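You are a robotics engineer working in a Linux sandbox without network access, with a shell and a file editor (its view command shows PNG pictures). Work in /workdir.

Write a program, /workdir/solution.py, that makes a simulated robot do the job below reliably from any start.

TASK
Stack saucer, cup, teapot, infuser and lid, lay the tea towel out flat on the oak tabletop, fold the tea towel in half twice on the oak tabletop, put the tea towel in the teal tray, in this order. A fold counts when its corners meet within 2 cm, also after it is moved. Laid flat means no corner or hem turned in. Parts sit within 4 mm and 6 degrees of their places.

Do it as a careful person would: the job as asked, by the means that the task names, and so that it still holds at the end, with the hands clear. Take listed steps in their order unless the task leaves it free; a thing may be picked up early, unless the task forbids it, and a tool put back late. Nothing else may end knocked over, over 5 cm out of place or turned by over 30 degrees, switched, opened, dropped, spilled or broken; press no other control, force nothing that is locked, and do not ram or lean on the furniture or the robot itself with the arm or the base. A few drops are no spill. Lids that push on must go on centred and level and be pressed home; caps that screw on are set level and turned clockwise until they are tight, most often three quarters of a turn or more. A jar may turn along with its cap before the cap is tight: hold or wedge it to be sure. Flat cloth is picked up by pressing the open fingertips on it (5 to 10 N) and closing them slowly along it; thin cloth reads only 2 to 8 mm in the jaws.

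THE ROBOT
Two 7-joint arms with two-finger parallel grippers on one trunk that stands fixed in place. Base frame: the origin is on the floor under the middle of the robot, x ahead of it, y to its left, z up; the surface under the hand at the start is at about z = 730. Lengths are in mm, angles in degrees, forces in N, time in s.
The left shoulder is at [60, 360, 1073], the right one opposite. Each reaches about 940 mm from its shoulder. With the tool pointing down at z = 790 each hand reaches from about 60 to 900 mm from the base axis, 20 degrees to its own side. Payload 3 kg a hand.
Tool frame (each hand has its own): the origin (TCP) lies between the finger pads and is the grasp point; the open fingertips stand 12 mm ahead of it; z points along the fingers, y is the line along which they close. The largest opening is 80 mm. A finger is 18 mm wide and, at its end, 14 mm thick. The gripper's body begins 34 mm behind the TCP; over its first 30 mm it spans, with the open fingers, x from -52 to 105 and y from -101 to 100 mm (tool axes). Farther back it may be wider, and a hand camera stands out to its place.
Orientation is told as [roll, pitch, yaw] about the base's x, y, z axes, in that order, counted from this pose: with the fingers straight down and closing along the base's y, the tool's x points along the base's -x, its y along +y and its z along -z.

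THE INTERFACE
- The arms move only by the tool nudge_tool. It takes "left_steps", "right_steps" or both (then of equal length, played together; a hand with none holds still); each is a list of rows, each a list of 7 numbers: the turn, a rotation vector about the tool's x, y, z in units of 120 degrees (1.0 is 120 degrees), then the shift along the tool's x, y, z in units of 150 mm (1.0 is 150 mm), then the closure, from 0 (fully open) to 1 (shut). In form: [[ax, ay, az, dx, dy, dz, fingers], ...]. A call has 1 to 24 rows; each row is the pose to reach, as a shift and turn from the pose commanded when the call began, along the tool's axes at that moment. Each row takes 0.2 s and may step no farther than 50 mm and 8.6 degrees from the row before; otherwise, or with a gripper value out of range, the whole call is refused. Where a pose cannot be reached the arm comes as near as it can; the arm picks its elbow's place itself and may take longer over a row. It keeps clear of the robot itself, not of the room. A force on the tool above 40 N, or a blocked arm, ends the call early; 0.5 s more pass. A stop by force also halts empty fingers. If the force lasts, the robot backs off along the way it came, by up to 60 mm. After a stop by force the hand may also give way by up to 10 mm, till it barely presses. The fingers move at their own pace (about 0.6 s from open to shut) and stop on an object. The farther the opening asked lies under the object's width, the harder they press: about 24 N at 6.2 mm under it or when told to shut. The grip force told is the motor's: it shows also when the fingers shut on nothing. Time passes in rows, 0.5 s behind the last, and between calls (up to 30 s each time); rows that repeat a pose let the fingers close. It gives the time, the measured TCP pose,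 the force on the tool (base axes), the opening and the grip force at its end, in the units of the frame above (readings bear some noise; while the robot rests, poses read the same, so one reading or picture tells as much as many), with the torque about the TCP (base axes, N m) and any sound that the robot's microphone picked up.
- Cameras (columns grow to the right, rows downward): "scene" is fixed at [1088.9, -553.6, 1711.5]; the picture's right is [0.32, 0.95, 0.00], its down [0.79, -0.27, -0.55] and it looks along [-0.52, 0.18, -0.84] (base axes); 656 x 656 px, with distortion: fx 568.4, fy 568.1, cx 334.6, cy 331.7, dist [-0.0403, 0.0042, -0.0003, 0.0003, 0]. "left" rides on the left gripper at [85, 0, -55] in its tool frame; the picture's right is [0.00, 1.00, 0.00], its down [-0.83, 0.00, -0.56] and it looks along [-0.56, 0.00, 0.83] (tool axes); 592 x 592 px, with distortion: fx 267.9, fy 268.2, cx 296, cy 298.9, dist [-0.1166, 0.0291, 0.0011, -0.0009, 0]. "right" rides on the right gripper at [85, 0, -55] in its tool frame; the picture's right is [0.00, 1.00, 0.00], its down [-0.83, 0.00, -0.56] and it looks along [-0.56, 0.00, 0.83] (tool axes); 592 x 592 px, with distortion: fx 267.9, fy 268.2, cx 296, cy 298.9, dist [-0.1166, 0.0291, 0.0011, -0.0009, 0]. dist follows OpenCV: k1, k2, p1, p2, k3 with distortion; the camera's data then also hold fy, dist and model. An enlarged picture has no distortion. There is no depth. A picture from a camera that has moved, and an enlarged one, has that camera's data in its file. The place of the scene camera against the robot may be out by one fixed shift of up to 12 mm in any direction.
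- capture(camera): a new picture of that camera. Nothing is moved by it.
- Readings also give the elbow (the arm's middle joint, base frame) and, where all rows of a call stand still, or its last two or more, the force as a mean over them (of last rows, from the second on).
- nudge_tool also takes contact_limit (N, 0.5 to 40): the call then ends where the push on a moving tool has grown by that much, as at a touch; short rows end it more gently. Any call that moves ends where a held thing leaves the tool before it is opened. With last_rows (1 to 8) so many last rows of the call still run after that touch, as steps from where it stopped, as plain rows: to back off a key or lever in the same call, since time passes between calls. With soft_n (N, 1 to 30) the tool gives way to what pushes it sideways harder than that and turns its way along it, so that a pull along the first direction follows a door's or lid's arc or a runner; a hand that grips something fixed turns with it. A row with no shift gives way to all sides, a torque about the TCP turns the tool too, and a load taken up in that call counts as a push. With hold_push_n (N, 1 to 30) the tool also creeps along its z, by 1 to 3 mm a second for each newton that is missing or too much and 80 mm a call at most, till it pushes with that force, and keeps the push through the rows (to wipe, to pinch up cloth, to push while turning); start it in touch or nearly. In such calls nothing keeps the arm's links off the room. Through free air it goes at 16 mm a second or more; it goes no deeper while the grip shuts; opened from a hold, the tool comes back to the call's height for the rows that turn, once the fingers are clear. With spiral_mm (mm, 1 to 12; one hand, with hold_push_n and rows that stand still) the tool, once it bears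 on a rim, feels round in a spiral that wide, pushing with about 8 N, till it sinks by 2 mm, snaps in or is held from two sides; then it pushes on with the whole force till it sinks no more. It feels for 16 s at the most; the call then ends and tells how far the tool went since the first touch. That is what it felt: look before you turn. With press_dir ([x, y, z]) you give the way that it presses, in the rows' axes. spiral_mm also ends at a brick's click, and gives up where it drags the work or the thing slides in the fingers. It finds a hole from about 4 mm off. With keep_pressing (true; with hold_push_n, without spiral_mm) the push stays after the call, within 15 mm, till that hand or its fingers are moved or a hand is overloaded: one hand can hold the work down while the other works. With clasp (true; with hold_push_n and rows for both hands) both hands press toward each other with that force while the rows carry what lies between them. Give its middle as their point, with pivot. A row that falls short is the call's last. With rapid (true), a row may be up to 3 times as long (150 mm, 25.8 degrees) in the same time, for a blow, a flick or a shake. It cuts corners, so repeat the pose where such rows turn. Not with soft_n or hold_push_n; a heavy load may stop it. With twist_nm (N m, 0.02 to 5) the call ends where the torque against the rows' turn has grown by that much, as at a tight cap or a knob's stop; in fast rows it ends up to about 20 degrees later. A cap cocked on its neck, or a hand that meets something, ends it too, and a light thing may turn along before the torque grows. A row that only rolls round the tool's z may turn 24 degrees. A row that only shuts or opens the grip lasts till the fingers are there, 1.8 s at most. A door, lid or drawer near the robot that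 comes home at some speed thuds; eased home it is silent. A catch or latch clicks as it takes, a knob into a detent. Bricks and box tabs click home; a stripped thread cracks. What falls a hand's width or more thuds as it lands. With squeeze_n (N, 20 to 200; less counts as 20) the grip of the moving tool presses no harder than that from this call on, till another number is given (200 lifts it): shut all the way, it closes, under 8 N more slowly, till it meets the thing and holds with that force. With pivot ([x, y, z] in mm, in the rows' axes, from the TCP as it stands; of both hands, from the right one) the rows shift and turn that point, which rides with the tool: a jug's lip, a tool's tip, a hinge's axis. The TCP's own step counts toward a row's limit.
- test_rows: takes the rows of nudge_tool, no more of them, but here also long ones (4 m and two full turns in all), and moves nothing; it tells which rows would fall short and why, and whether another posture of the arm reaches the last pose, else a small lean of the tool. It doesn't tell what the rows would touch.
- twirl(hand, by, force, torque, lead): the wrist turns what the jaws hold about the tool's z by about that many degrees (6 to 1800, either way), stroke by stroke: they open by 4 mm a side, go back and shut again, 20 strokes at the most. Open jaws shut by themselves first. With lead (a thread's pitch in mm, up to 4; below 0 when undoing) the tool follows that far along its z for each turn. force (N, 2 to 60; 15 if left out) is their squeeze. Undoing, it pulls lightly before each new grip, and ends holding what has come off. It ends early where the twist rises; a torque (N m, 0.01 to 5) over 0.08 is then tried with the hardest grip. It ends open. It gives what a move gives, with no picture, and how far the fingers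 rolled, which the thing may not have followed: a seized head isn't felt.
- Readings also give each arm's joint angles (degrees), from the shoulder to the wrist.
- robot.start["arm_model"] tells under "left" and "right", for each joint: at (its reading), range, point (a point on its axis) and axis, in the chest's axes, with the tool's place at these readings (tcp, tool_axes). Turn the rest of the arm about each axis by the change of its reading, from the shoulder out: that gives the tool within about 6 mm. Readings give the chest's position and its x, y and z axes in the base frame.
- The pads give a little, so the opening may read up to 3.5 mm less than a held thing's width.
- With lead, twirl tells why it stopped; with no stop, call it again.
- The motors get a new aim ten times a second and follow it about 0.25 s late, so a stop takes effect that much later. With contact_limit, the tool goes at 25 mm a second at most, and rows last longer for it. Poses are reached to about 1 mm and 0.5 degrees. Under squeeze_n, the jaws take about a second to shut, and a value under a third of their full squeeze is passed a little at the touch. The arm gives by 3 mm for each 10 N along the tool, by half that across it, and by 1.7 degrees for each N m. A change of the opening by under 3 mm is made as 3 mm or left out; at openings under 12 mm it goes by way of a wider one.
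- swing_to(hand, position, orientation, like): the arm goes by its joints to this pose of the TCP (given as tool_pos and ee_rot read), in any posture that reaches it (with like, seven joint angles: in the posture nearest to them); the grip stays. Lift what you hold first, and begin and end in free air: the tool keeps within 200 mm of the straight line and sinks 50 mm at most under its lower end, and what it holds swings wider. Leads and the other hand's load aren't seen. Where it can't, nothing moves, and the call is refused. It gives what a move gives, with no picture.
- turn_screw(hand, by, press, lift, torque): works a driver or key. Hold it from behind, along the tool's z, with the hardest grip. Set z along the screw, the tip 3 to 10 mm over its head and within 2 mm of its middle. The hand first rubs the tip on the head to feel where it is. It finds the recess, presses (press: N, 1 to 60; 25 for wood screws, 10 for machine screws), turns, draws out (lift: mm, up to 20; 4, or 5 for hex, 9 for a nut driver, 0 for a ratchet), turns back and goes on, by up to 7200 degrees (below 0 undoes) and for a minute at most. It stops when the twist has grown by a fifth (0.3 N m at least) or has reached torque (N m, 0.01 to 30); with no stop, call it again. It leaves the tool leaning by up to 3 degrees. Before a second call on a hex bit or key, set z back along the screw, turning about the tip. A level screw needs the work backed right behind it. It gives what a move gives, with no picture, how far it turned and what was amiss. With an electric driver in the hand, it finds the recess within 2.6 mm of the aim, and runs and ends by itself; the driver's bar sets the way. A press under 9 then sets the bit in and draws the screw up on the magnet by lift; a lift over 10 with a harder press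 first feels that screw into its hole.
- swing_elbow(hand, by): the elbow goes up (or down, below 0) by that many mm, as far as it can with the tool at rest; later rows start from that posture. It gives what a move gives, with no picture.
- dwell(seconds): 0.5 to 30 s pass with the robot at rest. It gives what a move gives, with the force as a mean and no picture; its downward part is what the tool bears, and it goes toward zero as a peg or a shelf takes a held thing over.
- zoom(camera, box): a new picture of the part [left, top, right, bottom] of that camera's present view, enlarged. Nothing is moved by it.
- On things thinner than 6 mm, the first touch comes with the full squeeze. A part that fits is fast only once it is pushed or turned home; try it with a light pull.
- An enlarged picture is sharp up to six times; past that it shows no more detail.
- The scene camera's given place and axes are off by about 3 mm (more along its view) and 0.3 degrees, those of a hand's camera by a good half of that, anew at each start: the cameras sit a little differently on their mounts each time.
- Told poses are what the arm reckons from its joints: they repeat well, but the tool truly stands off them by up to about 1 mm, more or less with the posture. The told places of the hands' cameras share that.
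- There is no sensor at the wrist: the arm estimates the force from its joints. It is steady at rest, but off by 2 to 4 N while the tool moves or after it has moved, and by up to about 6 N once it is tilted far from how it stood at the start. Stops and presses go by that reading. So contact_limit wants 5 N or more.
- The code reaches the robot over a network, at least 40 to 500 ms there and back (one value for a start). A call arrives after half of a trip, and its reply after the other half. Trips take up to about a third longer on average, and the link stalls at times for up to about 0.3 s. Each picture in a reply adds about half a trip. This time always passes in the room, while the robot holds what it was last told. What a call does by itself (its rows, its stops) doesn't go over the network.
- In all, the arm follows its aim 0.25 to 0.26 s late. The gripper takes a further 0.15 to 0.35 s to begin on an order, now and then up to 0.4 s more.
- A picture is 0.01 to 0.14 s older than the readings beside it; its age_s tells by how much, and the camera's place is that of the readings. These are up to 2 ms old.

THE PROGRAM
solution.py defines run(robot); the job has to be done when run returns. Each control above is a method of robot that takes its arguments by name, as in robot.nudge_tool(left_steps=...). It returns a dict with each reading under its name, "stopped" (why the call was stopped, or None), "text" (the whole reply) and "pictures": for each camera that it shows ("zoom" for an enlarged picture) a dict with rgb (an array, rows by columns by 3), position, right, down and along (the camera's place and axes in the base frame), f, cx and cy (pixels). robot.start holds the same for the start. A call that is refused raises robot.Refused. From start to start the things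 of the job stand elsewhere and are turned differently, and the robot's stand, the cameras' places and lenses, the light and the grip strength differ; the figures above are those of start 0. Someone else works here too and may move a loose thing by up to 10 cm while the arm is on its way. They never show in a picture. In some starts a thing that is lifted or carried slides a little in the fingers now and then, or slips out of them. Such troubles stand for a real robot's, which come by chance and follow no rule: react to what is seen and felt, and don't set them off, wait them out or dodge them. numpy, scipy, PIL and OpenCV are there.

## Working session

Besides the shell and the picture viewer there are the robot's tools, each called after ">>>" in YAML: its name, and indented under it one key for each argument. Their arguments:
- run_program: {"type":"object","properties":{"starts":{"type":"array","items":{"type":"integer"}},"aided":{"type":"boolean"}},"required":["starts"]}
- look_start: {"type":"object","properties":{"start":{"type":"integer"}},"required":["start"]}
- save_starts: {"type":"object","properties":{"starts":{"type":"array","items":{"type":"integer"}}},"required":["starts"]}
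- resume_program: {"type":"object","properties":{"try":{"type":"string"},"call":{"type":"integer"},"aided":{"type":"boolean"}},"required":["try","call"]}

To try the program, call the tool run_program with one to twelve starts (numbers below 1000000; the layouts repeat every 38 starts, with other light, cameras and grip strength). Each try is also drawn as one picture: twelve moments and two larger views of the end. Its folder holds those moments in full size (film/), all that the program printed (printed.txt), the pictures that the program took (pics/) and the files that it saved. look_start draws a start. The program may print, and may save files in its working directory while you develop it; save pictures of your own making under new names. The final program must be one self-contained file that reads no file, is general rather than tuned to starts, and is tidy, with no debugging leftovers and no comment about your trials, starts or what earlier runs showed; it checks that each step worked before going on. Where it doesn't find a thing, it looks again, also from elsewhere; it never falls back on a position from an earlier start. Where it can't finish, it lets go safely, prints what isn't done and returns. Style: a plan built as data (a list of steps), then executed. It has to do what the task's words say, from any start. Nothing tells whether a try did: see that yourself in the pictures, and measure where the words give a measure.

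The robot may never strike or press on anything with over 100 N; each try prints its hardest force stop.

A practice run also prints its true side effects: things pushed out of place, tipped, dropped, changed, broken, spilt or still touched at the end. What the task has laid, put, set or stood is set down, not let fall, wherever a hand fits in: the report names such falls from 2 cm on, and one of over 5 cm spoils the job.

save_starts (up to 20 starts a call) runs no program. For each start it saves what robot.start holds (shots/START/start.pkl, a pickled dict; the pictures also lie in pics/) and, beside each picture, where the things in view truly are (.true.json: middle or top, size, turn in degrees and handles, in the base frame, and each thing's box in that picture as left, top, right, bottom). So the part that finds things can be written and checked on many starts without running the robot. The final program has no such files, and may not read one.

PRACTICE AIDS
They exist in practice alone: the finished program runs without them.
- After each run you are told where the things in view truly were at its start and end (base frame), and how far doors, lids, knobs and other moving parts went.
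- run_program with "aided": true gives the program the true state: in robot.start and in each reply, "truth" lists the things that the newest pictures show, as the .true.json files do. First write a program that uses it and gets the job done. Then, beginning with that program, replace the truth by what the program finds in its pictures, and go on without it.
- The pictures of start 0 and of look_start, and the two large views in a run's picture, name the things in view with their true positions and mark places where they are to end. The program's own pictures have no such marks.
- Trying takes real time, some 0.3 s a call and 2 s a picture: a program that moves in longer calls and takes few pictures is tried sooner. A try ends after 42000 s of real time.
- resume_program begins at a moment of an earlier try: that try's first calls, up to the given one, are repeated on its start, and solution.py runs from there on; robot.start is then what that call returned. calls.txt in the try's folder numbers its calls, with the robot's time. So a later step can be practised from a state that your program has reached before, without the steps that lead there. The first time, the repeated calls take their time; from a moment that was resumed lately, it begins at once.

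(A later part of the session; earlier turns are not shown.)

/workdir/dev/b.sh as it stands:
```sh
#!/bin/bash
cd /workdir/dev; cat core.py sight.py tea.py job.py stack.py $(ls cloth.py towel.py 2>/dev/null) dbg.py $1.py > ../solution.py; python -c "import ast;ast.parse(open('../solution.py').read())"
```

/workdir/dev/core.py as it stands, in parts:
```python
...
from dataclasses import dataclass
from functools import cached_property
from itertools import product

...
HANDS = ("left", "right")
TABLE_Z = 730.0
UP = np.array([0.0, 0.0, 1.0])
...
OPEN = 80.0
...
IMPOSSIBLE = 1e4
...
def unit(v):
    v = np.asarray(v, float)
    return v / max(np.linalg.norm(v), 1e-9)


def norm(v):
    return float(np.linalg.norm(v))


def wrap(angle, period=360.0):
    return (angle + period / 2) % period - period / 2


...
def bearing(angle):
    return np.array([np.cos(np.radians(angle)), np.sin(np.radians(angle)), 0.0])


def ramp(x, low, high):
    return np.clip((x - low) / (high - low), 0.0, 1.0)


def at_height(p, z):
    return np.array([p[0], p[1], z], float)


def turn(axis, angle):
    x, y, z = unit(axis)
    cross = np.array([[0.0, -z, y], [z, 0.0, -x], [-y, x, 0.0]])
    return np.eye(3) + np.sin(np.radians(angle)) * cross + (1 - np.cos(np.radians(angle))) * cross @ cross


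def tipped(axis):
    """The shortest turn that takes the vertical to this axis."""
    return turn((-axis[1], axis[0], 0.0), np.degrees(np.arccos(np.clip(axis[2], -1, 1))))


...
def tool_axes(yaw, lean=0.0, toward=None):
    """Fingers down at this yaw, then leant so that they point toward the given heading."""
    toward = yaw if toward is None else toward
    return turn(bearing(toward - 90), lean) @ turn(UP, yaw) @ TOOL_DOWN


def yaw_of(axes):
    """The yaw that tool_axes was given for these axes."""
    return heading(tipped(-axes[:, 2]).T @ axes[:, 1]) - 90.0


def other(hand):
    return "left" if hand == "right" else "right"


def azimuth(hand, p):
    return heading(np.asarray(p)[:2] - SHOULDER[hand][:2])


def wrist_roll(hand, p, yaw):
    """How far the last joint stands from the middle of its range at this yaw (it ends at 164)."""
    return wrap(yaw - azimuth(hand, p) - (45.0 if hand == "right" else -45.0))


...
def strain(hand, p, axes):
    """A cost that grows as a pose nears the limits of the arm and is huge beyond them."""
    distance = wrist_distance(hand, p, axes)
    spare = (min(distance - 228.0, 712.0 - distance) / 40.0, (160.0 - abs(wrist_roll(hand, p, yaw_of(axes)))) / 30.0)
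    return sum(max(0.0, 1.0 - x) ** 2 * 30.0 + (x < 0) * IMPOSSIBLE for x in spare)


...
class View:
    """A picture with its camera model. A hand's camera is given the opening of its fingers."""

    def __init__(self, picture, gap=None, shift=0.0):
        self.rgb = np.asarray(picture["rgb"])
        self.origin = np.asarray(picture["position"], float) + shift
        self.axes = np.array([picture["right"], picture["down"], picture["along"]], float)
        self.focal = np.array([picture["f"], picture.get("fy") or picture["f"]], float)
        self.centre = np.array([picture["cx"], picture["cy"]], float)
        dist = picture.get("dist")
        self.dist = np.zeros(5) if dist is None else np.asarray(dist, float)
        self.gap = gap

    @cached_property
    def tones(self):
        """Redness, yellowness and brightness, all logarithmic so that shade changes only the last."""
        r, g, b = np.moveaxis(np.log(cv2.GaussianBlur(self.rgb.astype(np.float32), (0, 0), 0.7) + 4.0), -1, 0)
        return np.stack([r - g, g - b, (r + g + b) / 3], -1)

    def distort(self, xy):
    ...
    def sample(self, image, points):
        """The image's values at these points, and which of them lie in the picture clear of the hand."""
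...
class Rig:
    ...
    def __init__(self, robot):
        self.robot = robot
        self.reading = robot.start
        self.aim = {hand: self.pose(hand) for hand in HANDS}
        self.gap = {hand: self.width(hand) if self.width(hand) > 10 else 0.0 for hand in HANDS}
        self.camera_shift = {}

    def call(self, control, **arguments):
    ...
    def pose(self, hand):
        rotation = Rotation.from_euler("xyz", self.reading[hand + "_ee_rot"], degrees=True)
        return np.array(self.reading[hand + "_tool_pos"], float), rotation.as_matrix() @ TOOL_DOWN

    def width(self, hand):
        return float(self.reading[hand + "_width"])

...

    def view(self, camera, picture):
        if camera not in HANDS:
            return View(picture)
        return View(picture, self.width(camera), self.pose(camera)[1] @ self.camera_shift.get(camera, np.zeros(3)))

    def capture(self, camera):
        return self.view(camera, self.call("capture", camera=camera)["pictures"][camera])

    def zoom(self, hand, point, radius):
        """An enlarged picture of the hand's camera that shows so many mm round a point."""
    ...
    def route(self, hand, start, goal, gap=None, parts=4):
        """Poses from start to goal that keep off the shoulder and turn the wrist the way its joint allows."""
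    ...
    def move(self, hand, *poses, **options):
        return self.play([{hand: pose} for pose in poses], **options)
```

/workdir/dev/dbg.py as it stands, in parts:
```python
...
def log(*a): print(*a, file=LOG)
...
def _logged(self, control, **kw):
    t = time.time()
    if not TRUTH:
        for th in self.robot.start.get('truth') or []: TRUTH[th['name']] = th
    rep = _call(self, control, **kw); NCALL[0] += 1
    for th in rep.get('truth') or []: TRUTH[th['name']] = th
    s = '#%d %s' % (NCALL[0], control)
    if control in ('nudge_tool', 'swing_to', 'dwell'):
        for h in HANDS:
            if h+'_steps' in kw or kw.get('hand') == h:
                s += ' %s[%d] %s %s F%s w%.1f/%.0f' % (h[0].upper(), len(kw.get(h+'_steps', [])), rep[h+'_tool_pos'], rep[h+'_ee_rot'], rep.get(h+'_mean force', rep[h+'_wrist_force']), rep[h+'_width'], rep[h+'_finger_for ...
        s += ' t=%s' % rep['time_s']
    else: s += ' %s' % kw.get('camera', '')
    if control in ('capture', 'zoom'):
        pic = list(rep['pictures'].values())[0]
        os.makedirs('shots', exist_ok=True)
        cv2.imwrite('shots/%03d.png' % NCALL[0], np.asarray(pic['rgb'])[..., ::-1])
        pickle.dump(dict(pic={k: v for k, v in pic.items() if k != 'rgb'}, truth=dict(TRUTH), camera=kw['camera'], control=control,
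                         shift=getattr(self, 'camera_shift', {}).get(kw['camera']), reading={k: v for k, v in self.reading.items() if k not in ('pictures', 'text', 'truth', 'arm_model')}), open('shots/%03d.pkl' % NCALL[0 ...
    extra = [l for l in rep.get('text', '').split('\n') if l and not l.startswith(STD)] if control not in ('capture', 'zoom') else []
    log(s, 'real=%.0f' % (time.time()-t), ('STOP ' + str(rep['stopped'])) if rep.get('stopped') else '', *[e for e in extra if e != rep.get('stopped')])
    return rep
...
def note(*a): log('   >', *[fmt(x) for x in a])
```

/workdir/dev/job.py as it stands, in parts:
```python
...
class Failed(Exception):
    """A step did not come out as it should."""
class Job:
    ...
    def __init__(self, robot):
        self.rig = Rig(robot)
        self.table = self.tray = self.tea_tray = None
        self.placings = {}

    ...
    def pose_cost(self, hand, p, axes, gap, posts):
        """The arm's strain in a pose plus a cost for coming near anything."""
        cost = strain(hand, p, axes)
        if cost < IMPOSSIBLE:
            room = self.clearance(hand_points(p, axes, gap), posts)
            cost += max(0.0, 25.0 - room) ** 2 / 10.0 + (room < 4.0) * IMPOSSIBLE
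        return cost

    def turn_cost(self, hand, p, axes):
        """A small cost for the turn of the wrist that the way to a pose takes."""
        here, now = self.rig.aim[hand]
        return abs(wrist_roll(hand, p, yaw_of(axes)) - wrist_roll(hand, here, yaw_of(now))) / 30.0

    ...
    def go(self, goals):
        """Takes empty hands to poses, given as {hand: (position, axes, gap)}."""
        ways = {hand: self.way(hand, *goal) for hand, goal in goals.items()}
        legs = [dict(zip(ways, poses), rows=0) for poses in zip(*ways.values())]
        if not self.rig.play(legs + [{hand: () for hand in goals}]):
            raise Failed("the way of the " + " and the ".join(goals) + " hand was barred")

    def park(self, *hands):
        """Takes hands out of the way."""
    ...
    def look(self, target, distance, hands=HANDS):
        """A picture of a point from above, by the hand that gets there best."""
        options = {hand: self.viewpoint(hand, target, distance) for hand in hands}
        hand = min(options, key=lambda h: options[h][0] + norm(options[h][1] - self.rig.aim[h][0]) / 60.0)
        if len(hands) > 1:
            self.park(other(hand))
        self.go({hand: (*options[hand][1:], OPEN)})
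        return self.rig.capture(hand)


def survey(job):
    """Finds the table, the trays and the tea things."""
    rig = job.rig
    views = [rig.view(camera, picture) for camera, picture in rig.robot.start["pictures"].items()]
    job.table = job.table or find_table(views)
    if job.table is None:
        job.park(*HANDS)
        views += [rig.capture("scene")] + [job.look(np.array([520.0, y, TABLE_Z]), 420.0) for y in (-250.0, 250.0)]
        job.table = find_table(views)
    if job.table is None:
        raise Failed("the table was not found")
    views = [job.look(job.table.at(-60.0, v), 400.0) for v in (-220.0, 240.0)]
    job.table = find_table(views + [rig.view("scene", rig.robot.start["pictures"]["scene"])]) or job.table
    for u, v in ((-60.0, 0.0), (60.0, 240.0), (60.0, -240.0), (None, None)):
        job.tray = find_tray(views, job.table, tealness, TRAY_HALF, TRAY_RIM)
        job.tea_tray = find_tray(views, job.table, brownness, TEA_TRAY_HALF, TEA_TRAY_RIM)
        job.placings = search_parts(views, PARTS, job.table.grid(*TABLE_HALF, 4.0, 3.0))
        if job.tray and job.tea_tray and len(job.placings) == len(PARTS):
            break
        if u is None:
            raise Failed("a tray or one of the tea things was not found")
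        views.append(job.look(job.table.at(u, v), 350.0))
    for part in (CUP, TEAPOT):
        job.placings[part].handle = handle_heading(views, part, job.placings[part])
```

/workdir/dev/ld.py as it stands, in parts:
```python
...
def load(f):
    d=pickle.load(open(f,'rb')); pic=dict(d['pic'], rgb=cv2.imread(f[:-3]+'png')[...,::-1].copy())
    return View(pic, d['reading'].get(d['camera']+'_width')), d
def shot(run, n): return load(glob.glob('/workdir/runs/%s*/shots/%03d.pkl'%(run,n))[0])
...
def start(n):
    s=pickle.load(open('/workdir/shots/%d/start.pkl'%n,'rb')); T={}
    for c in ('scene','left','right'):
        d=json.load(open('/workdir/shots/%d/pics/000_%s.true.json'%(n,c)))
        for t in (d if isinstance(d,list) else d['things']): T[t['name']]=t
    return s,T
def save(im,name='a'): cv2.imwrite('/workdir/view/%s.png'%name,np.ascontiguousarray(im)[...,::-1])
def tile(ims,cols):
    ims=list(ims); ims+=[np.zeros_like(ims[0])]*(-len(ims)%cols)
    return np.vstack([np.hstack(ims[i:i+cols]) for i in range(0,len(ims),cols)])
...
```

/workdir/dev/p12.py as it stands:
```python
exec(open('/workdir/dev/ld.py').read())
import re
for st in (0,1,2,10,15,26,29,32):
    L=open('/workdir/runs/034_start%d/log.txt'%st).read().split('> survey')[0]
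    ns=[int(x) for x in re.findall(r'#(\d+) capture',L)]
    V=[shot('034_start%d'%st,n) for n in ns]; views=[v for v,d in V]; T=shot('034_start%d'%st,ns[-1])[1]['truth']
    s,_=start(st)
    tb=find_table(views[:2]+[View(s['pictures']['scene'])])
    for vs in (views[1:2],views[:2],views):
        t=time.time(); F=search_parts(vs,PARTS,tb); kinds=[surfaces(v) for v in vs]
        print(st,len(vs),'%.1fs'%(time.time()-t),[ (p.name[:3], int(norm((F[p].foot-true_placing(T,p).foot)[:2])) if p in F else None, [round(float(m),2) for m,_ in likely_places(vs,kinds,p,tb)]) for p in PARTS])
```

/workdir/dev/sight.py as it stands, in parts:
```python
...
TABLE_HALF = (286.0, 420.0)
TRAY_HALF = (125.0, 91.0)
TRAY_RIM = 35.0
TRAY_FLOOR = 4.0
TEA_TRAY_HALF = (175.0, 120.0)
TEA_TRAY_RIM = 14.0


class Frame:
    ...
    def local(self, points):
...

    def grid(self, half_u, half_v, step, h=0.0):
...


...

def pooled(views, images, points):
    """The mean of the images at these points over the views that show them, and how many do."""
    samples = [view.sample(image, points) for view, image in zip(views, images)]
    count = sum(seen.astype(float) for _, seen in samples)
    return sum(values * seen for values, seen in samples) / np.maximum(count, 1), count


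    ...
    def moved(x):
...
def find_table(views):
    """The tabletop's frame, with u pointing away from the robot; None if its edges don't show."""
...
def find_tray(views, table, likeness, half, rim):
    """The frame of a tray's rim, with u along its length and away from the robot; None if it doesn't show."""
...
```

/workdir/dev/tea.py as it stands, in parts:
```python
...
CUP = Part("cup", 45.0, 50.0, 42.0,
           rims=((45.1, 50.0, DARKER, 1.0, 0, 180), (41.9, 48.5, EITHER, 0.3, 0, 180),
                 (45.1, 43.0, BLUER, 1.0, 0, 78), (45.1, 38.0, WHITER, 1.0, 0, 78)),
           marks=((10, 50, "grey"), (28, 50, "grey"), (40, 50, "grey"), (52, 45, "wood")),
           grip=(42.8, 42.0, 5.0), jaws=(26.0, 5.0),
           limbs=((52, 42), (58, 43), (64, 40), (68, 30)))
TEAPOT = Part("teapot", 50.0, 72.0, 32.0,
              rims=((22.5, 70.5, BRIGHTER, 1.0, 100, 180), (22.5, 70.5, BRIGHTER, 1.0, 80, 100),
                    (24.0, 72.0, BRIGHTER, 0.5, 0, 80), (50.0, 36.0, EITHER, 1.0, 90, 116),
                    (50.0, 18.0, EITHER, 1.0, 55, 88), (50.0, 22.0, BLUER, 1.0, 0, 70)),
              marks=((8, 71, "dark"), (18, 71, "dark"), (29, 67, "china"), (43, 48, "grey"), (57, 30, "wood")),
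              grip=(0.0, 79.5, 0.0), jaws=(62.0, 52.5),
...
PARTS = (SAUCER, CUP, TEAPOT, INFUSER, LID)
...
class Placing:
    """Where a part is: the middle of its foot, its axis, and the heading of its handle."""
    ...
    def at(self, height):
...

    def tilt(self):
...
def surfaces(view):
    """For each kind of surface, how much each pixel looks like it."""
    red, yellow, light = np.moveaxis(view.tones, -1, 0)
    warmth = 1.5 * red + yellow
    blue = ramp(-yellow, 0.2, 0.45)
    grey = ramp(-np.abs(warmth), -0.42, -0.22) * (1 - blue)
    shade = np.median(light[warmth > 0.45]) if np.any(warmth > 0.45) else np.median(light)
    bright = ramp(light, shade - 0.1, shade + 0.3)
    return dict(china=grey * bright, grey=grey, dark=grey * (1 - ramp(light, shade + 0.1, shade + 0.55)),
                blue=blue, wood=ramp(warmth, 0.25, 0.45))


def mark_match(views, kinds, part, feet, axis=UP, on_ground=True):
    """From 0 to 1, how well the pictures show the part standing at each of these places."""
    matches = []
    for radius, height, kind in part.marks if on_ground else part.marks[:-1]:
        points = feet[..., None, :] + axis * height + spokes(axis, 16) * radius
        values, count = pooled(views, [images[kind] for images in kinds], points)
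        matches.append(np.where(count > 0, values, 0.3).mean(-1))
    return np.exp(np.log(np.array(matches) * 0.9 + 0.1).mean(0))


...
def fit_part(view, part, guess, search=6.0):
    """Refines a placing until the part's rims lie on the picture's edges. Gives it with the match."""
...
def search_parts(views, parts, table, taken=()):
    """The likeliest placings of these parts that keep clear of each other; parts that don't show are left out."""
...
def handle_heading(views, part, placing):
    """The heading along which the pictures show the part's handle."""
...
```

```bash
cd /workdir && python - <<'E'
s=open('dev/core.py').read()
s=s.replace('''def __init__(self, picture, gap=None, shift=0.0):''','''def __init__(self, picture, gap=None):''')
s=s.replace('''np.asarray(picture["position"], float) + shift''','''np.asarray(picture["position"], float)''')
s=s.replace('''        self.camera_shift = {}
''','''        self.cast = {}
''')
a=s.index('    def view(self, camera, picture):'); b=s.index('    def capture(')
s=s[:a]+'''    def view(self, camera, picture):
        view = View(picture, self.width(camera) if camera in HANDS else None)
        view.tones -= self.cast.get(camera, 0.0)
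        return view

'''+s[b:]
s=s.replace('''        self.gap = gap

    @cached_property
    def tones(self):
        """Redness, yellowness and brightness, all logarithmic so that shade changes only the last."""
        r, g, b = np.moveaxis(np.log(cv2.GaussianBlur(self.rgb.astype(np.float32), (0, 0), 0.7) + 4.0), -1, 0)
        return np.stack([r - g, g - b, (r + g + b) / 3], -1)
''','''        self.gap = gap
        r, g, b = np.moveaxis(np.log(cv2.GaussianBlur(self.rgb.astype(np.float32), (0, 0), 0.7) + 4.0), -1, 0)
        self.tones = np.stack([r - g, g - b, (r + g + b) / 3], -1)
''')
s=s.replace('''    """A picture with its camera model. A hand's camera is given the opening of its fingers."""
''','''    """A picture with its camera model. A hand's camera is given the opening of its fingers.

    tones holds redness, yellowness and brightness, all logarithmic so that shade changes only the last.
    """
''').replace('from functools import cached_property\n','')
open('dev/core.py','w').write(s)

s=open('dev/sight.py').read()
s=s.replace('''TEA_TRAY_RIM = 14.0
''','''TEA_TRAY_RIM = 14.0
OAK = np.array([0.25, 0.38])
''')
s=s.replace('''def pooled(''','''def colour_cast(view, table):
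    """How far the tones of the tabletop in a picture lie from those of oak in white light."""
    tones, seen = view.sample(view.tones, table.grid(TABLE_HALF[0] - 30.0, 190.0, 8.0))
    tones = tones[seen & (tones[..., 0] > 0.0) & (np.abs(tones[..., 1] - 0.42) < 0.25), :2]
    return np.array([*(np.median(tones, 0) - OAK), 0.0], np.float32) if len(tones) > 200 else None


def pooled(''')
open('dev/sight.py','w').write(s)

s=open('dev/tea.py').read()
s=s.replace('''    grey = ramp(-np.abs(warmth), -0.42, -0.22) * (1 - blue)''','''    grey = ramp(-np.abs(warmth - 0.05), -0.42, -0.22) * (1 - blue)''')
s=s.replace('wood=ramp(warmth, 0.25, 0.45))','wood=ramp(warmth, 0.27, 0.47))')
s=s.replace('''    return np.exp(np.log(np.array(matches) * 0.9 + 0.1).mean(0))''','''    matches += matches[-1:] * on_ground
    return np.exp(np.log(np.array(matches) * 0.9 + 0.1).mean(0))''')
open('dev/tea.py','w').write(s)

s=open('dev/job.py').read()
s=s.replace('''        self.go({hand: (*options[hand][1:], OPEN)})
        return self.rig.capture(hand)
''','''        self.go({hand: (*options[hand][1:], OPEN)})
        return self.capture(hand)

    def capture(self, camera):
        """A picture in white light; a camera's first one of the tabletop tells its colour cast."""
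        view = self.rig.capture(camera)
        if self.table and camera not in self.rig.cast:
            cast = colour_cast(view, self.table)
            if cast is not None:
                self.rig.cast[camera] = cast
                view.tones -= cast
        return view
''')
a=s.index("    views = [job.look(job.table.at(-60.0, v), 400.0)")
s=s[:a]+'''    views = [job.look(job.table.at(-60.0, v), 400.0) for v in (-220.0, 240.0)]
    job.table = find_table(views + [rig.view("scene", rig.robot.start["pictures"]["scene"])]) or job.table
    for u, v in ((40.0, 280.0), (-60.0, 0.0), (-150.0, 300.0), (60.0, -240.0)):
        views.append(job.look(job.table.at(u, v), 370.0))
        job.tray = find_tray(views, job.table, tealness, TRAY_HALF, TRAY_RIM)
        job.tea_tray = find_tray(views, job.table, brownness, TEA_TRAY_HALF, TEA_TRAY_RIM)
        job.placings = search_parts(views, PARTS, job.table)
        if job.tray and job.tea_tray and len(job.placings) == len(PARTS):
            break
    else:
        raise Failed("a tray or one of the tea things was not found")
    for part in (CUP, TEAPOT):
        job.placings[part].handle = handle_heading(views, part, job.placings[part])
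'''
open('dev/job.py','w').write(s)

s=open('dev/ld.py').read()
s=s.replace('''    return View(pic, d['reading'].get(d['camera']+'_width')), d''','''    v=View(pic, d['reading'].get(d['camera']+'_width'))
    if d.get('cast') is not None: v.tones-=d['cast']
    return v, d''')
open('dev/ld.py','w').write(s)
s=open('dev/dbg.py').read()
s=s.replace("shift=getattr(self, 'camera_shift', {}).get(kw['camera'])","cast=self.cast.get(kw['camera'])")
open('dev/dbg.py','w').write(s)
E
cat > dev/stack.py <<'E'


# ---------------------------------------------------------------- stacking

HOVER = 95.0


def hover_poses(job, hand, part, last=None):
    """Two poses over a part, half a turn of the wrist apart, from which the hand's camera sees it closely."""
    top, posts = job.placings[part].at(part.height), job.posts()
    options = []
    for yaw, lean in product(np.arange(0.0, 360.0, 15.0), (0.0, -12.0, 12.0, -24.0, 24.0)):
        pair = [tool_axes(yaw + half_turn, lean, azimuth(hand, top)) for half_turn in (180.0, 0.0)]
        p = top - pair[0][:, 2] * HOVER
        cost = sum(job.pose_cost(hand, p, axes, OPEN, posts) for axes in pair) + abs(lean)
        cost += job.turn_cost(hand, p, pair[0]) + (0.0 if last is None else abs(wrap(yaw - last)) / 10.0)
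        options.append((cost, p, pair))
    return min(options, key=lambda option: option[0])[1:]


def sight_part(job, hand, part, guess):
    """The part's placing from where the hand is, or None if it isn't near the guess."""
    view = job.rig.zoom(hand, guess.at(part.height * 0.7), part.radius + 28.0)
    placing, match = fit_part(view, part, guess, 10.0)
    marks = mark_match([view], [surfaces(view)], part, placing.foot, placing.axis, on_ground=False)
    note('sight', part, placing, match, marks)
    if match < 0.42 or marks < 0.55 or placing.tilt() > 25.0:
        return None
    if part.limbs:
        placing.handle += wrap(handle_heading([view], part, placing) - placing.handle,
                               180.0 if part is TEAPOT else 360.0)
    return placing


def measure(job, hand, part, last=None):
    """The mean of two looks at a part from opposite sides, which cancels how the camera sits on its mount."""
    rig, guess = job.rig, job.placings[part]
    p, (axes, opposite) = hover_poses(job, hand, part, last)
    job.park(other(hand))
    job.go({hand: (p, axes, OPEN)})
    if hand not in rig.cast:
        job.capture(hand)
    first = sight_part(job, hand, part, guess)
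    if first is None:
        return None
    roll = np.copysign(90.0, wrist_roll(hand, p, yaw_of(axes)))
    rig.move(hand, (p, axes @ turn(UP, roll)), (p, opposite), (), swing=20.0)
    second = sight_part(job, hand, part, Placing(first.at(part.height) - guess.axis * part.height, guess.axis, first.handle))
    if second is None or norm((first.at(part.height) - second.at(part.height))[:2]) > 12.0:
        return None
    placing = Placing((first.foot + second.foot) / 2, unit(first.axis + second.axis), (first.handle + second.handle) / 2)
    note('measure', part, placing)
    return placing


def find_again(job, part):
    """Searches round a part's last place, then over the whole table."""
    places = [job.placings[part].foot] + [job.table.at(u, v) for u, v in ((-60, 260), (-60, 0), (100, 200), (-60, -260))]
    taken = [(neighbour, placing.foot) for neighbour, placing in job.placings.items() if neighbour is not part]
    views = []
    for place in places:
        views.append(job.look(at_height(place, TABLE_Z), 330.0))
        found = search_parts(views, [part], job.table, taken)
        if found:
            job.placings[part] = found[part]
            if part.limbs:
                found[part].handle = handle_heading(views, part, found[part])
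            return
    raise Failed("the %s was not found" % part.name)


def floor_under(job, p):
    """The height of the tabletop or of the tea tray's floor at a point."""
    on_tray = np.all(np.abs(job.tea_tray.local(p)[:2]) < TEA_TRAY_HALF)
    return TABLE_Z + TRAY_FLOOR * on_tray


def inspect(job, hand, part, last=None):
    """Measures a part from close by, following it if it has been moved. Heights are taken from what it stands on."""
    for _ in range(3):
        placing = measure(job, hand, part, last)
        if placing:
            middle, base = placing.at(part.height * 0.8), job.under.get(part)
            floor = job.placings[base].foot[2] + base.seat if base else floor_under(job, middle)
            if placing.tilt() < 2.5:
                placing.foot, placing.axis = middle - UP * part.height * 0.8, UP
            if abs(placing.foot[2] - floor) < 8.0:
                placing.foot[2] = floor + 0.6 * part.radius * norm(placing.axis[:2])
            job.placings[part] = placing
            return placing
        find_again(job, part)
    raise Failed("the %s could not be measured" % part.name)


def grasp_pose(part, placing, yaw, side, lean):
    """The tool's pose on a part; side tells on which side of the tool the part's axis lies."""
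    radius, height, inward = part.grip
    across = bearing(yaw + 90.0) * side
    axes = turn(np.cross(across, UP), inward) @ tool_axes(yaw, lean)
    return placing.foot + tipped(placing.axis) @ (UP * height - across * radius), tipped(placing.axis) @ axes


def seat_of(job, base):
    """The placing that the next part has when it sits on the base."""
    placing = job.placings[base]
    return Placing(placing.at(base.height * 0.8) + UP * (base.seat - base.height * 0.8), UP, placing.handle)


def plan_transfer(job, part, seat, spins, hands=HANDS):
    """Chooses hand, grasp and one of the turns for taking a part to a placing."""
    source = job.placings[part]
    posts, end_posts = job.posts(skip=[part]), job.posts(skip=PARTS[:PARTS.index(part) + 1])
    grasps = [(yaw, 1.0) for yaw in np.arange(0.0, 360.0, 15.0)]
    if part is CUP:
        grasps = [(source.handle + way - 90.0 * side, side) for way in (0.0, 90.0, -90.0) for side in (1.0, -1.0)]
    options = []
    for hand, (yaw, side), lean in product(hands, grasps, (0.0, 10.0, -10.0, 20.0, -20.0, -30.0)):
        p, axes = grasp_pose(part, source, yaw, side, lean)
        cost = job.pose_cost(hand, p, axes, part.jaws[0], posts) + strain(hand, at_height(p, seat.foot[2] + 90.0), axes)
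        cost += abs(lean) * (3.0 if part is TEAPOT else 1.0) + job.turn_cost(hand, p, axes)
        cost += norm(job.rig.aim[hand][0] - p) / 50.0
        for spin in spins if cost < IMPOSSIBLE else ():
            q, final = grasp_pose(part, seat, yaw + spin, side, lean)
            roll = abs(wrist_roll(hand, q, yaw + spin) - wrist_roll(hand, p, yaw))
            total = cost + job.pose_cost(hand, q, final, part.jaws[0], end_posts) + roll / 20.0
            options.append((total + strain(hand, q + UP * 70.0, final), hand, yaw, side, lean, spin))
    if not options or min(options)[0] >= IMPOSSIBLE:
        raise Failed("no hand can take the %s to its place" % part.name)
    note('plan', part, min(options))
    return min(options)[1:]


def holds(rig, hand, part):
    return abs(rig.width(hand) - part.jaws[1]) < 3.5


def let_go(job, hand, gap, rise=70.0):
    rig = job.rig
    p, axes = rig.aim[hand]
    rig.move(hand, (None, None, gap))
    rig.move(hand, (p + UP * 30.0,), (p + UP * rise,), step=30.0)


def pick(job, hand, part, p, axes):
    """Closes the hand on a part at a pose. Gives how far the tool stands from that pose, in its own axes."""
    rig, gap, wanted = job.rig, part.jaws[0], p
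    above = p + job.placings[part].axis * 20.0
    job.go({hand: (above + UP * 30.0, axes, gap)})
    clear = rig.move(hand, (above,), (), step=15.0, contact_limit=8.0)
    if clear and part is TEAPOT:
        rig.move(hand, (p - UP * 7.0,), step=8.0, contact_limit=5.0)
        wanted = p = at_height(p, rig.pose(hand)[0][2] + 2.0)
    if clear and rig.move(hand, (p,), step=8.0, contact_limit=8.0):
        rig.move(hand, (None, None, 0.0))
    if not holds(rig, hand, part):
        let_go(job, hand, gap)
        raise Failed("the %s was not gripped" % part.name)
    return axes.T @ (rig.pose(hand)[0] - wanted) * [1.0, 0.0, 1.0]


def carry(job, hand, part, p, axes):
    """Takes the held part to a pose of the tool, no higher than needed."""
    rig = job.rig
    here, now = rig.aim[hand]
    posts = job.posts(skip=[part])
    track = np.linspace(here, p, 12)[:, None, :2]
    near = np.linalg.norm(track - posts[:, :2], axis=-1).min(0) < posts[:, 2] + part.grip[0] + 90.0
    z = max(p[2], here[2] + 25.0, posts[near, 3].max(initial=0.0) + part.grip[1] + 15.0)
    across = rig.route(hand, (at_height(here, z), now), (at_height(p, z), axes))
    rig.move(hand, (here + UP * 12.0,), (at_height(here, z),), *across, (p,), (), step=28.0, swing=6.0)
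    if not holds(rig, hand, part):
        job.under.pop(part, None)
        job.placings[part] = Placing(at_height(rig.pose(hand)[0], TABLE_Z), UP)
        let_go(job, hand, part.jaws[0])
        find_again(job, part)
        raise Failed("the %s slipped out of the fingers" % part.name)


def lower(job, hand, p, axes, beyond):
    """Lowers the held part until it bears on something. Gives the height left to the pose, or None without a touch."""
    rig = job.rig
    rig.move(hand, (at_height(p, rig.aim[hand][0][2]), axes), ())
    if rig.move(hand, (p - UP * beyond,), step=5.0, contact_limit=6.0):
        return None
    return rig.pose(hand)[0][2] - p[2]


def put_down(job, hand, part, spot, p, axes):
    """Stands the held part on a free spot, for which the tool has this pose."""
    carry(job, hand, part, p + UP * 25.0, axes)
    lower(job, hand, p, axes, 10.0)
    job.under.pop(part, None)
    job.placings[part] = spot
    let_go(job, hand, part.jaws[0])


def take_off(job, part):
    """Takes a part off the stack and back to where it came from."""
    spot = job.homes[part]
    spins = [wrap(spot.handle - job.placings[part].handle)] if part.limbs else (-45.0, 0.0, 45.0)
    hand, yaw, side, lean, spin = plan_transfer(job, part, spot, spins)
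    pick(job, hand, part, *grasp_pose(part, job.placings[part], yaw, side, lean))
    put_down(job, hand, part, spot, *grasp_pose(part, spot, yaw + spin, side, lean))


def plan_stacking(job, part, base, hands=HANDS):
    """Chooses hand, grasp and turn for putting a part on its base. Handles end up along the table's depth."""
    handle, spins = job.placings[part].handle, np.arange(-90.0, 91.0, 45.0)
    if part.limbs:
        spins = [wrap(job.table.angle + way - handle) for way in (0.0, 180.0)]
    if part is TEAPOT:
        spins = [wrap(job.placings[base].handle - handle)]
    return plan_transfer(job, part, seat_of(job, base), spins, hands)


def stack(job, part, base):
    """Puts a part on its base and checks how it sits."""
    if part in job.under:
        take_off(job, part)
    hand = plan_stacking(job, part, base)[0]
    inspect(job, hand, base)
    source = inspect(job, hand, part, plan_stacking(job, part, base, [hand])[1])
    hand, yaw, side, lean, spin = plan_stacking(job, part, base, [hand])
    grasp = grasp_pose(part, source, yaw, side, lean)
    miss = pick(job, hand, part, *grasp)
    seat = seat_of(job, base)
    p, axes = grasp_pose(part, seat, yaw + spin, side, lean)
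    p = p + axes @ miss
    carry(job, hand, part, p + UP * (base.height - base.seat + 12.0), axes)
    left = lower(job, hand, p, axes, 4.0)
    note('down', part, left, job.capture(hand))
    if left is None or left > 7.0:
        put_down(job, hand, part, source, *grasp)
        raise Failed("the %s did not go into the %s" % (part.name, base.name))
    job.homes[part], job.under[part] = source, base
    job.placings[part] = Placing(seat.foot.copy(), UP, source.handle + spin)
    let_go(job, hand, part.jaws[0])
    placing = inspect(job, hand, part)
    off = placing.at(part.height * 0.8) - seat.at(part.height * 0.8)
    note('seated', part, off, placing.tilt())
    if placing.tilt() > 3.0 or norm(off[:2]) > 2.8 or abs(off[2]) > 6.0:
        raise Failed("the %s does not sit on the %s" % (part.name, base.name))
E
sed -i 's/        self.placings = {}$/        self.placings, self.homes, self.under = {}, {}, {}/' dev/job.py
python - <<'E'
s=open('/workdir/dev/p12.py').read()
s=s.replace("    for vs in (views[1:2],views[:2],views):","    for v in views:\n        c=colour_cast(v,tb)\n        if c is not None: v.tones-=c\n    for vs in (views[:2],views):")
open('/workdir/dev/p12.py','w').write(s)
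E
python dev/p12.py; dev/b.sh m1
```

```text
0 2 0.6s [('sau', 2, [0.86, 0.68, 0.59]), ('cup', 139, [0.8, 0.77, 0.75, 0.75]), ('tea', 4, [0.83, 0.68, 0.66, 0.63]), ('inf', 250, [0.74, 0.73, 0.73, 0.72]), ('lid', 2, [0.78])]
0 3 0.8s [('sau', 5, [0.91, 0.7, 0.59]), ('cup', 9, [0.79, 0.79, 0.74, 0.72]), ('tea', 4, [0.83, 0.69, 0.67, 0.64]), ('inf', 460, [0.73, 0.71, 0.7, 0.7]), ('lid', 4, [0.82])]
1 2 0.6s [('sau', 5, [0.91, 0.77, 0.6]), ('cup', 2, [0.84, 0.83, 0.78, 0.74]), ('tea', 4, [0.89, 0.87, 0.64, 0.62]), ('inf', 6, [0.75, 0.72, 0.71, 0.71]), ('lid', 3, [0.98])]
1 2 0.5s [('sau', 5, [0.91, 0.77, 0.6]), ('cup', 2, [0.84, 0.83, 0.78, 0.74]), ('tea', 4, [0.89, 0.87, 0.64, 0.62]), ('inf', 6, [0.75, 0.72, 0.71, 0.71]), ('lid', 3, [0.98])]
2 2 0.6s [('sau', 4, [0.86, 0.68, 0.57]), ('cup', 1, [0.89, 0.8, 0.78, 0.77]), ('tea', 2, [0.84, 0.78, 0.69, 0.65]), ('inf', 5, [0.9, 0.76, 0.74, 0.73]), ('lid', 4, [0.61])]
2 5 1.5s [('sau', 2, [0.86, 0.67, 0.58, 0.56]), ('cup', 1, [0.88, 0.8, 0.77, 0.75]), ('tea', 2, [0.78, 0.74, 0.64, 0.64]), ('inf', 4, [0.88, 0.71, 0.71, 0.69]), ('lid', 4, [0.61])]
10 2 0.6s [('sau', 2, [0.87, 0.69, 0.58]), ('cup', 2, [0.89, 0.8, 0.76, 0.74]), ('tea', 1, [0.8, 0.78, 0.66, 0.66]), ('inf', 7, [0.73, 0.72, 0.71, 0.7]), ('lid', 2, [0.79])]
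10 5 1.5s [('sau', 2, [0.88, 0.72, 0.62]), ('cup', 2, [0.89, 0.76, 0.74, 0.73]), ('tea', 3, [0.78, 0.74, 0.66, 0.65]), ('inf', 6, [0.79, 0.7, 0.7, 0.69]), ('lid', 3, [0.8])]
15 2 0.6s [('sau', 5, [0.92, 0.77, 0.59]), ('cup', 2, [0.84, 0.84, 0.78, 0.75]), ('tea', 4, [0.88, 0.86, 0.69, 0.66]), ('inf', 5, [0.77, 0.72, 0.71, 0.71]), ('lid', 2, [0.98])]
15 5 1.5s [('sau', 6, [0.92, 0.76, 0.62]), ('cup', 2, [0.87, 0.81, 0.77, 0.73]), ('tea', 3, [0.89, 0.83, 0.66, 0.66]), ('inf', 5, [0.81, 0.69, 0.69, 0.69]), ('lid', 4, [0.96])]
26 2 0.7s [('sau', 3, [0.87, 0.65, 0.61]), ('cup', 5, [0.89, 0.89, 0.79, 0.72]), ('tea', 4, [0.9, 0.87, 0.62, 0.62]), ('inf', 4, [0.87, 0.76, 0.72, 0.72]), ('lid', 3, [0.99])]
26 4 1.3s [('sau', 3, [0.85, 0.69, 0.68]), ('cup', 4, [0.9, 0.81, 0.73, 0.72]), ('tea', 5, [0.85, 0.7, 0.63, 0.62]), ('inf', 5, [0.91, 0.76, 0.71, 0.7]), ('lid', 3, [0.99])]
29 2 0.6s [('sau', 2, [0.84, 0.82, 0.7, 0.59]), ('cup', 11, [0.86, 0.78, 0.76, 0.76]), ('tea', 1, [0.9, 0.68, 0.67, 0.65]), ('inf', 1, [0.94, 0.73, 0.71, 0.71]), ('lid', 1, [0.85])]
29 2 0.6s [('sau', 2, [0.84, 0.82, 0.7, 0.59]), ('cup', 11, [0.86, 0.78, 0.76, 0.76]), ('tea', 1, [0.9, 0.68, 0.67, 0.65]), ('inf', 1, [0.94, 0.73, 0.71, 0.71]), ('lid', 1, [0.85])]
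32 2 0.5s [('sau', 4, [0.93, 0.66, 0.63]), ('cup', 133, [0.79, 0.75, 0.75, 0.74]), ('tea', 4, [0.83, 0.69, 0.67, 0.63]), ('inf', 469, [0.76, 0.73, 0.73, 0.72]), ('lid', 4, [0.96])]
32 2 0.5s [('sau', 4, [0.93, 0.66, 0.63]), ('cup', 133, [0.79, 0.75, 0.75, 0.74]), ('tea', 4, [0.83, 0.69, 0.67, 0.63]), ('inf', 469, [0.76, 0.73, 0.73, 0.72]), ('lid', 4, [0.96])]
```

```bash
cd /workdir && cat > dev/p14.py <<'E'
exec(open('/workdir/dev/ld.py').read())
ims=[]
for st,n in ((0,5),(32,5),(2,6),(26,6)):
    v,d=shot('034_start%d'%st,n); s,_=start(st)
    tb=find_table([v,shot('034_start%d'%st,3)[0],View(s['pictures']['scene'])]); c=colour_cast(v,tb); v.tones-=c; print(c)
    w=1.5*v.tones[...,0]+v.tones[...,1]
    ims.append(v.rgb[:420,80:500]); ims.append(cv2.applyColorMap(np.clip((w+0.2)*255,0,255).astype(np.uint8),cv2.COLORMAP_JET)[:420,80:500,::-1])
save(cv2.resize(tile(ims,4),None,fx=0.8,fy=0.8,interpolation=cv2.INTER_AREA))
E
python dev/p14.py
```

```text
[0.05580616 0.03987908 0.        ]
[0.06154251 0.11434316 0.        ]
[0.0130648  0.11774375 0.        ]
[0.07969505 0.12810332 0.        ]
```

View /workdir/view/a.png

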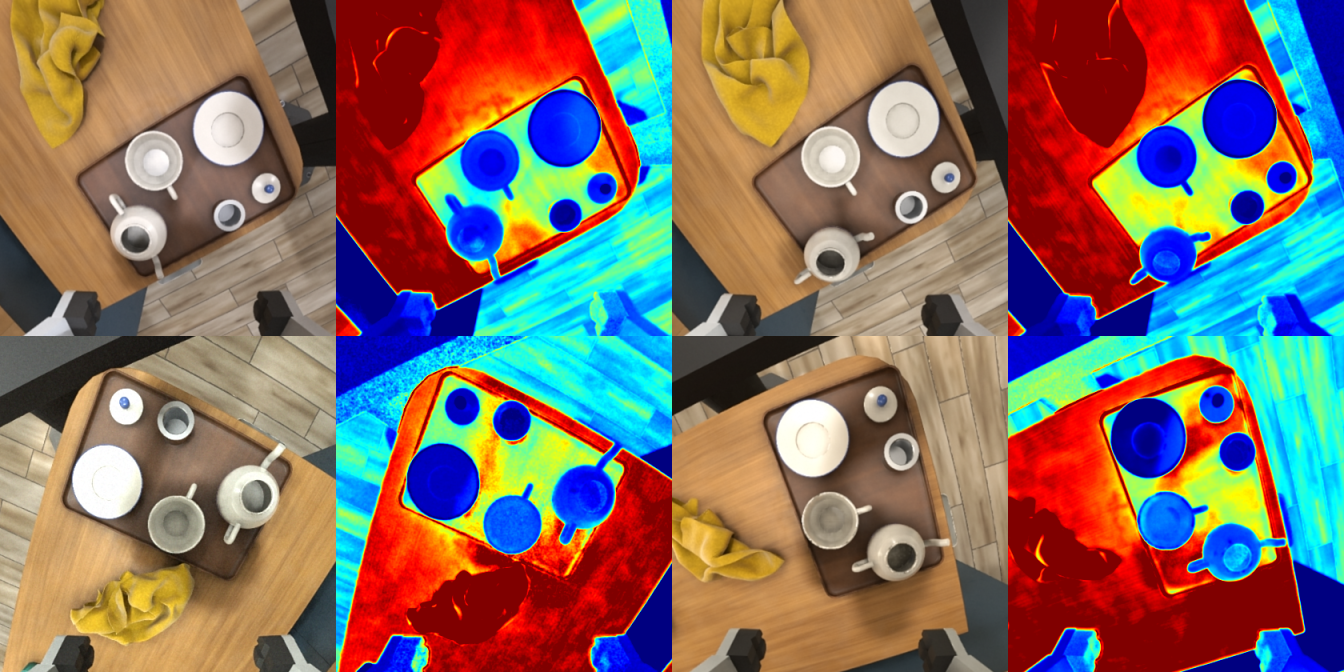

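```bash
cd /workdir && python - <<'E'
s=open('dev/tea.py').read()
s=s.replace("ramp(-np.abs(warmth - 0.05), -0.42, -0.22)","ramp(-np.abs(warmth + 0.08), -0.36, -0.22)").replace("wood=ramp(warmth, 0.27, 0.47)","wood=ramp(warmth, 0.16, 0.3)")
open('dev/tea.py','w').write(s)
E
python dev/p12.py | cut -c1-230; dev/b.sh m1
```

```text
0 2 0.4s [('sau', 3, [0.98, 0.71, 0.67, 0.57]), ('cup', 6, [0.87, 0.85, 0.75, 0.74]), ('tea', 4, [0.87, 0.66, 0.63, 0.6]), ('inf', 5, [0.93, 0.8, 0.79, 0.75]), ('lid', 1, [0.96])]
0 3 0.7s [('sau', 3, [0.98, 0.73, 0.66]), ('cup', 5, [0.89, 0.83, 0.74, 0.72]), ('tea', 4, [0.87, 0.67, 0.63, 0.63]), ('inf', 4, [0.87, 0.79, 0.75, 0.73]), ('lid', 2, [0.94])]
1 2 0.4s [('sau', 5, [0.99, 0.77, 0.64, 0.56]), ('cup', 2, [0.94, 0.81, 0.76, 0.71]), ('tea', 4, [0.92, 0.9, 0.61, 0.61]), ('inf', 5, [0.91, 0.77, 0.76, 0.75]), ('lid', 3, [0.99])]
1 2 0.5s [('sau', 5, [0.99, 0.77, 0.64, 0.56]), ('cup', 2, [0.94, 0.81, 0.76, 0.71]), ('tea', 4, [0.92, 0.9, 0.61, 0.61]), ('inf', 5, [0.91, 0.77, 0.76, 0.75]), ('lid', 3, [0.99])]
2 2 0.4s [('sau', 3, [0.95, 0.76, 0.57]), ('cup', 0, [0.98, 0.88, 0.76, 0.74]), ('tea', 0, [0.95, 0.83, 0.65, 0.57]), ('inf', 3, [0.98, 0.75, 0.74, 0.74]), ('lid', 2, [0.92])]
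2 5 1.2s [('sau', 4, [0.95, 0.73, 0.62, 0.56]), ('cup', 0, [0.96, 0.85, 0.77, 0.74]), ('tea', 2, [0.86, 0.8, 0.57, 0.56]), ('inf', 3, [0.98, 0.74, 0.71, 0.69]), ('lid', 2, [0.92])]
10 2 0.5s [('sau', 2, [0.95, 0.75, 0.59]), ('cup', 0, [0.91, 0.84, 0.77, 0.72]), ('tea', 3, [0.88, 0.8, 0.62, 0.61]), ('inf', 5, [0.9, 0.79, 0.76, 0.75]), ('lid', 2, [0.97])]
10 5 1.3s [('sau', 3, [0.96, 0.77, 0.63]), ('cup', 2, [0.94, 0.83, 0.75, 0.71]), ('tea', 3, [0.85, 0.77, 0.62, 0.62]), ('inf', 3, [0.94, 0.73, 0.72, 0.71]), ('lid', 3, [0.97])]
15 2 0.5s [('sau', 4, [0.99, 0.77, 0.65, 0.56]), ('cup', 2, [0.94, 0.81, 0.76, 0.72]), ('tea', 4, [0.92, 0.9, 0.64, 0.61]), ('inf', 5, [0.91, 0.77, 0.75, 0.74]), ('lid', 4, [1.0])]
15 5 1.1s [('sau', 5, [0.98, 0.77, 0.67, 0.56]), ('cup', 2, [0.96, 0.85, 0.75, 0.71]), ('tea', 4, [0.92, 0.89, 0.64, 0.63]), ('inf', 4, [0.94, 0.74, 0.7, 0.69]), ('lid', 4, [0.97])]
26 2 0.5s [('sau', 3, [0.98, 0.68, 0.63, 0.56]), ('cup', 4, [0.95, 0.95, 0.77, 0.73]), ('tea', 6, [0.94, 0.91, 0.62, 0.62]), ('inf', 4, [0.93, 0.78, 0.77, 0.74]), ('lid', 3, [0.99])]
26 4 1.0s [('sau', 3, [0.98, 0.74, 0.72, 0.56]), ('cup', 4, [0.95, 0.87, 0.77, 0.73]), ('tea', 5, [0.9, 0.74, 0.6, 0.59]), ('inf', 4, [0.96, 0.78, 0.72, 0.71]), ('lid', 3, [0.99])]
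29 2 0.4s [('sau', 1, [0.98, 0.85, 0.74, 0.58]), ('cup', 1, [0.92, 0.88, 0.79, 0.75]), ('tea', 1, [0.93, 0.63, 0.6, 0.6]), ('inf', 1, [1.0, 0.72, 0.72, 0.71]), ('lid', 2, [0.94])]
29 2 0.4s [('sau', 1, [0.98, 0.85, 0.74, 0.58]), ('cup', 1, [0.92, 0.88, 0.79, 0.75]), ('tea', 1, [0.93, 0.63, 0.6, 0.6]), ('inf', 1, [1.0, 0.72, 0.72, 0.71]), ('lid', 2, [0.94])]
32 2 0.4s [('sau', 4, [1.0, 0.71, 0.71, 0.57]), ('cup', 5, [0.96, 0.82, 0.76, 0.74]), ('tea', 4, [0.92, 0.67, 0.65, 0.61]), ('inf', 1, [0.94, 0.78, 0.75, 0.73]), ('lid', 4, [1.0])]
32 2 0.4s [('sau', 4, [1.0, 0.71, 0.71, 0.57]), ('cup', 5, [0.96, 0.82, 0.76, 0.74]), ('tea', 4, [0.92, 0.67, 0.65, 0.61]), ('inf', 1, [0.94, 0.78, 0.75, 0.73]), ('lid', 4, [1.0])]
```

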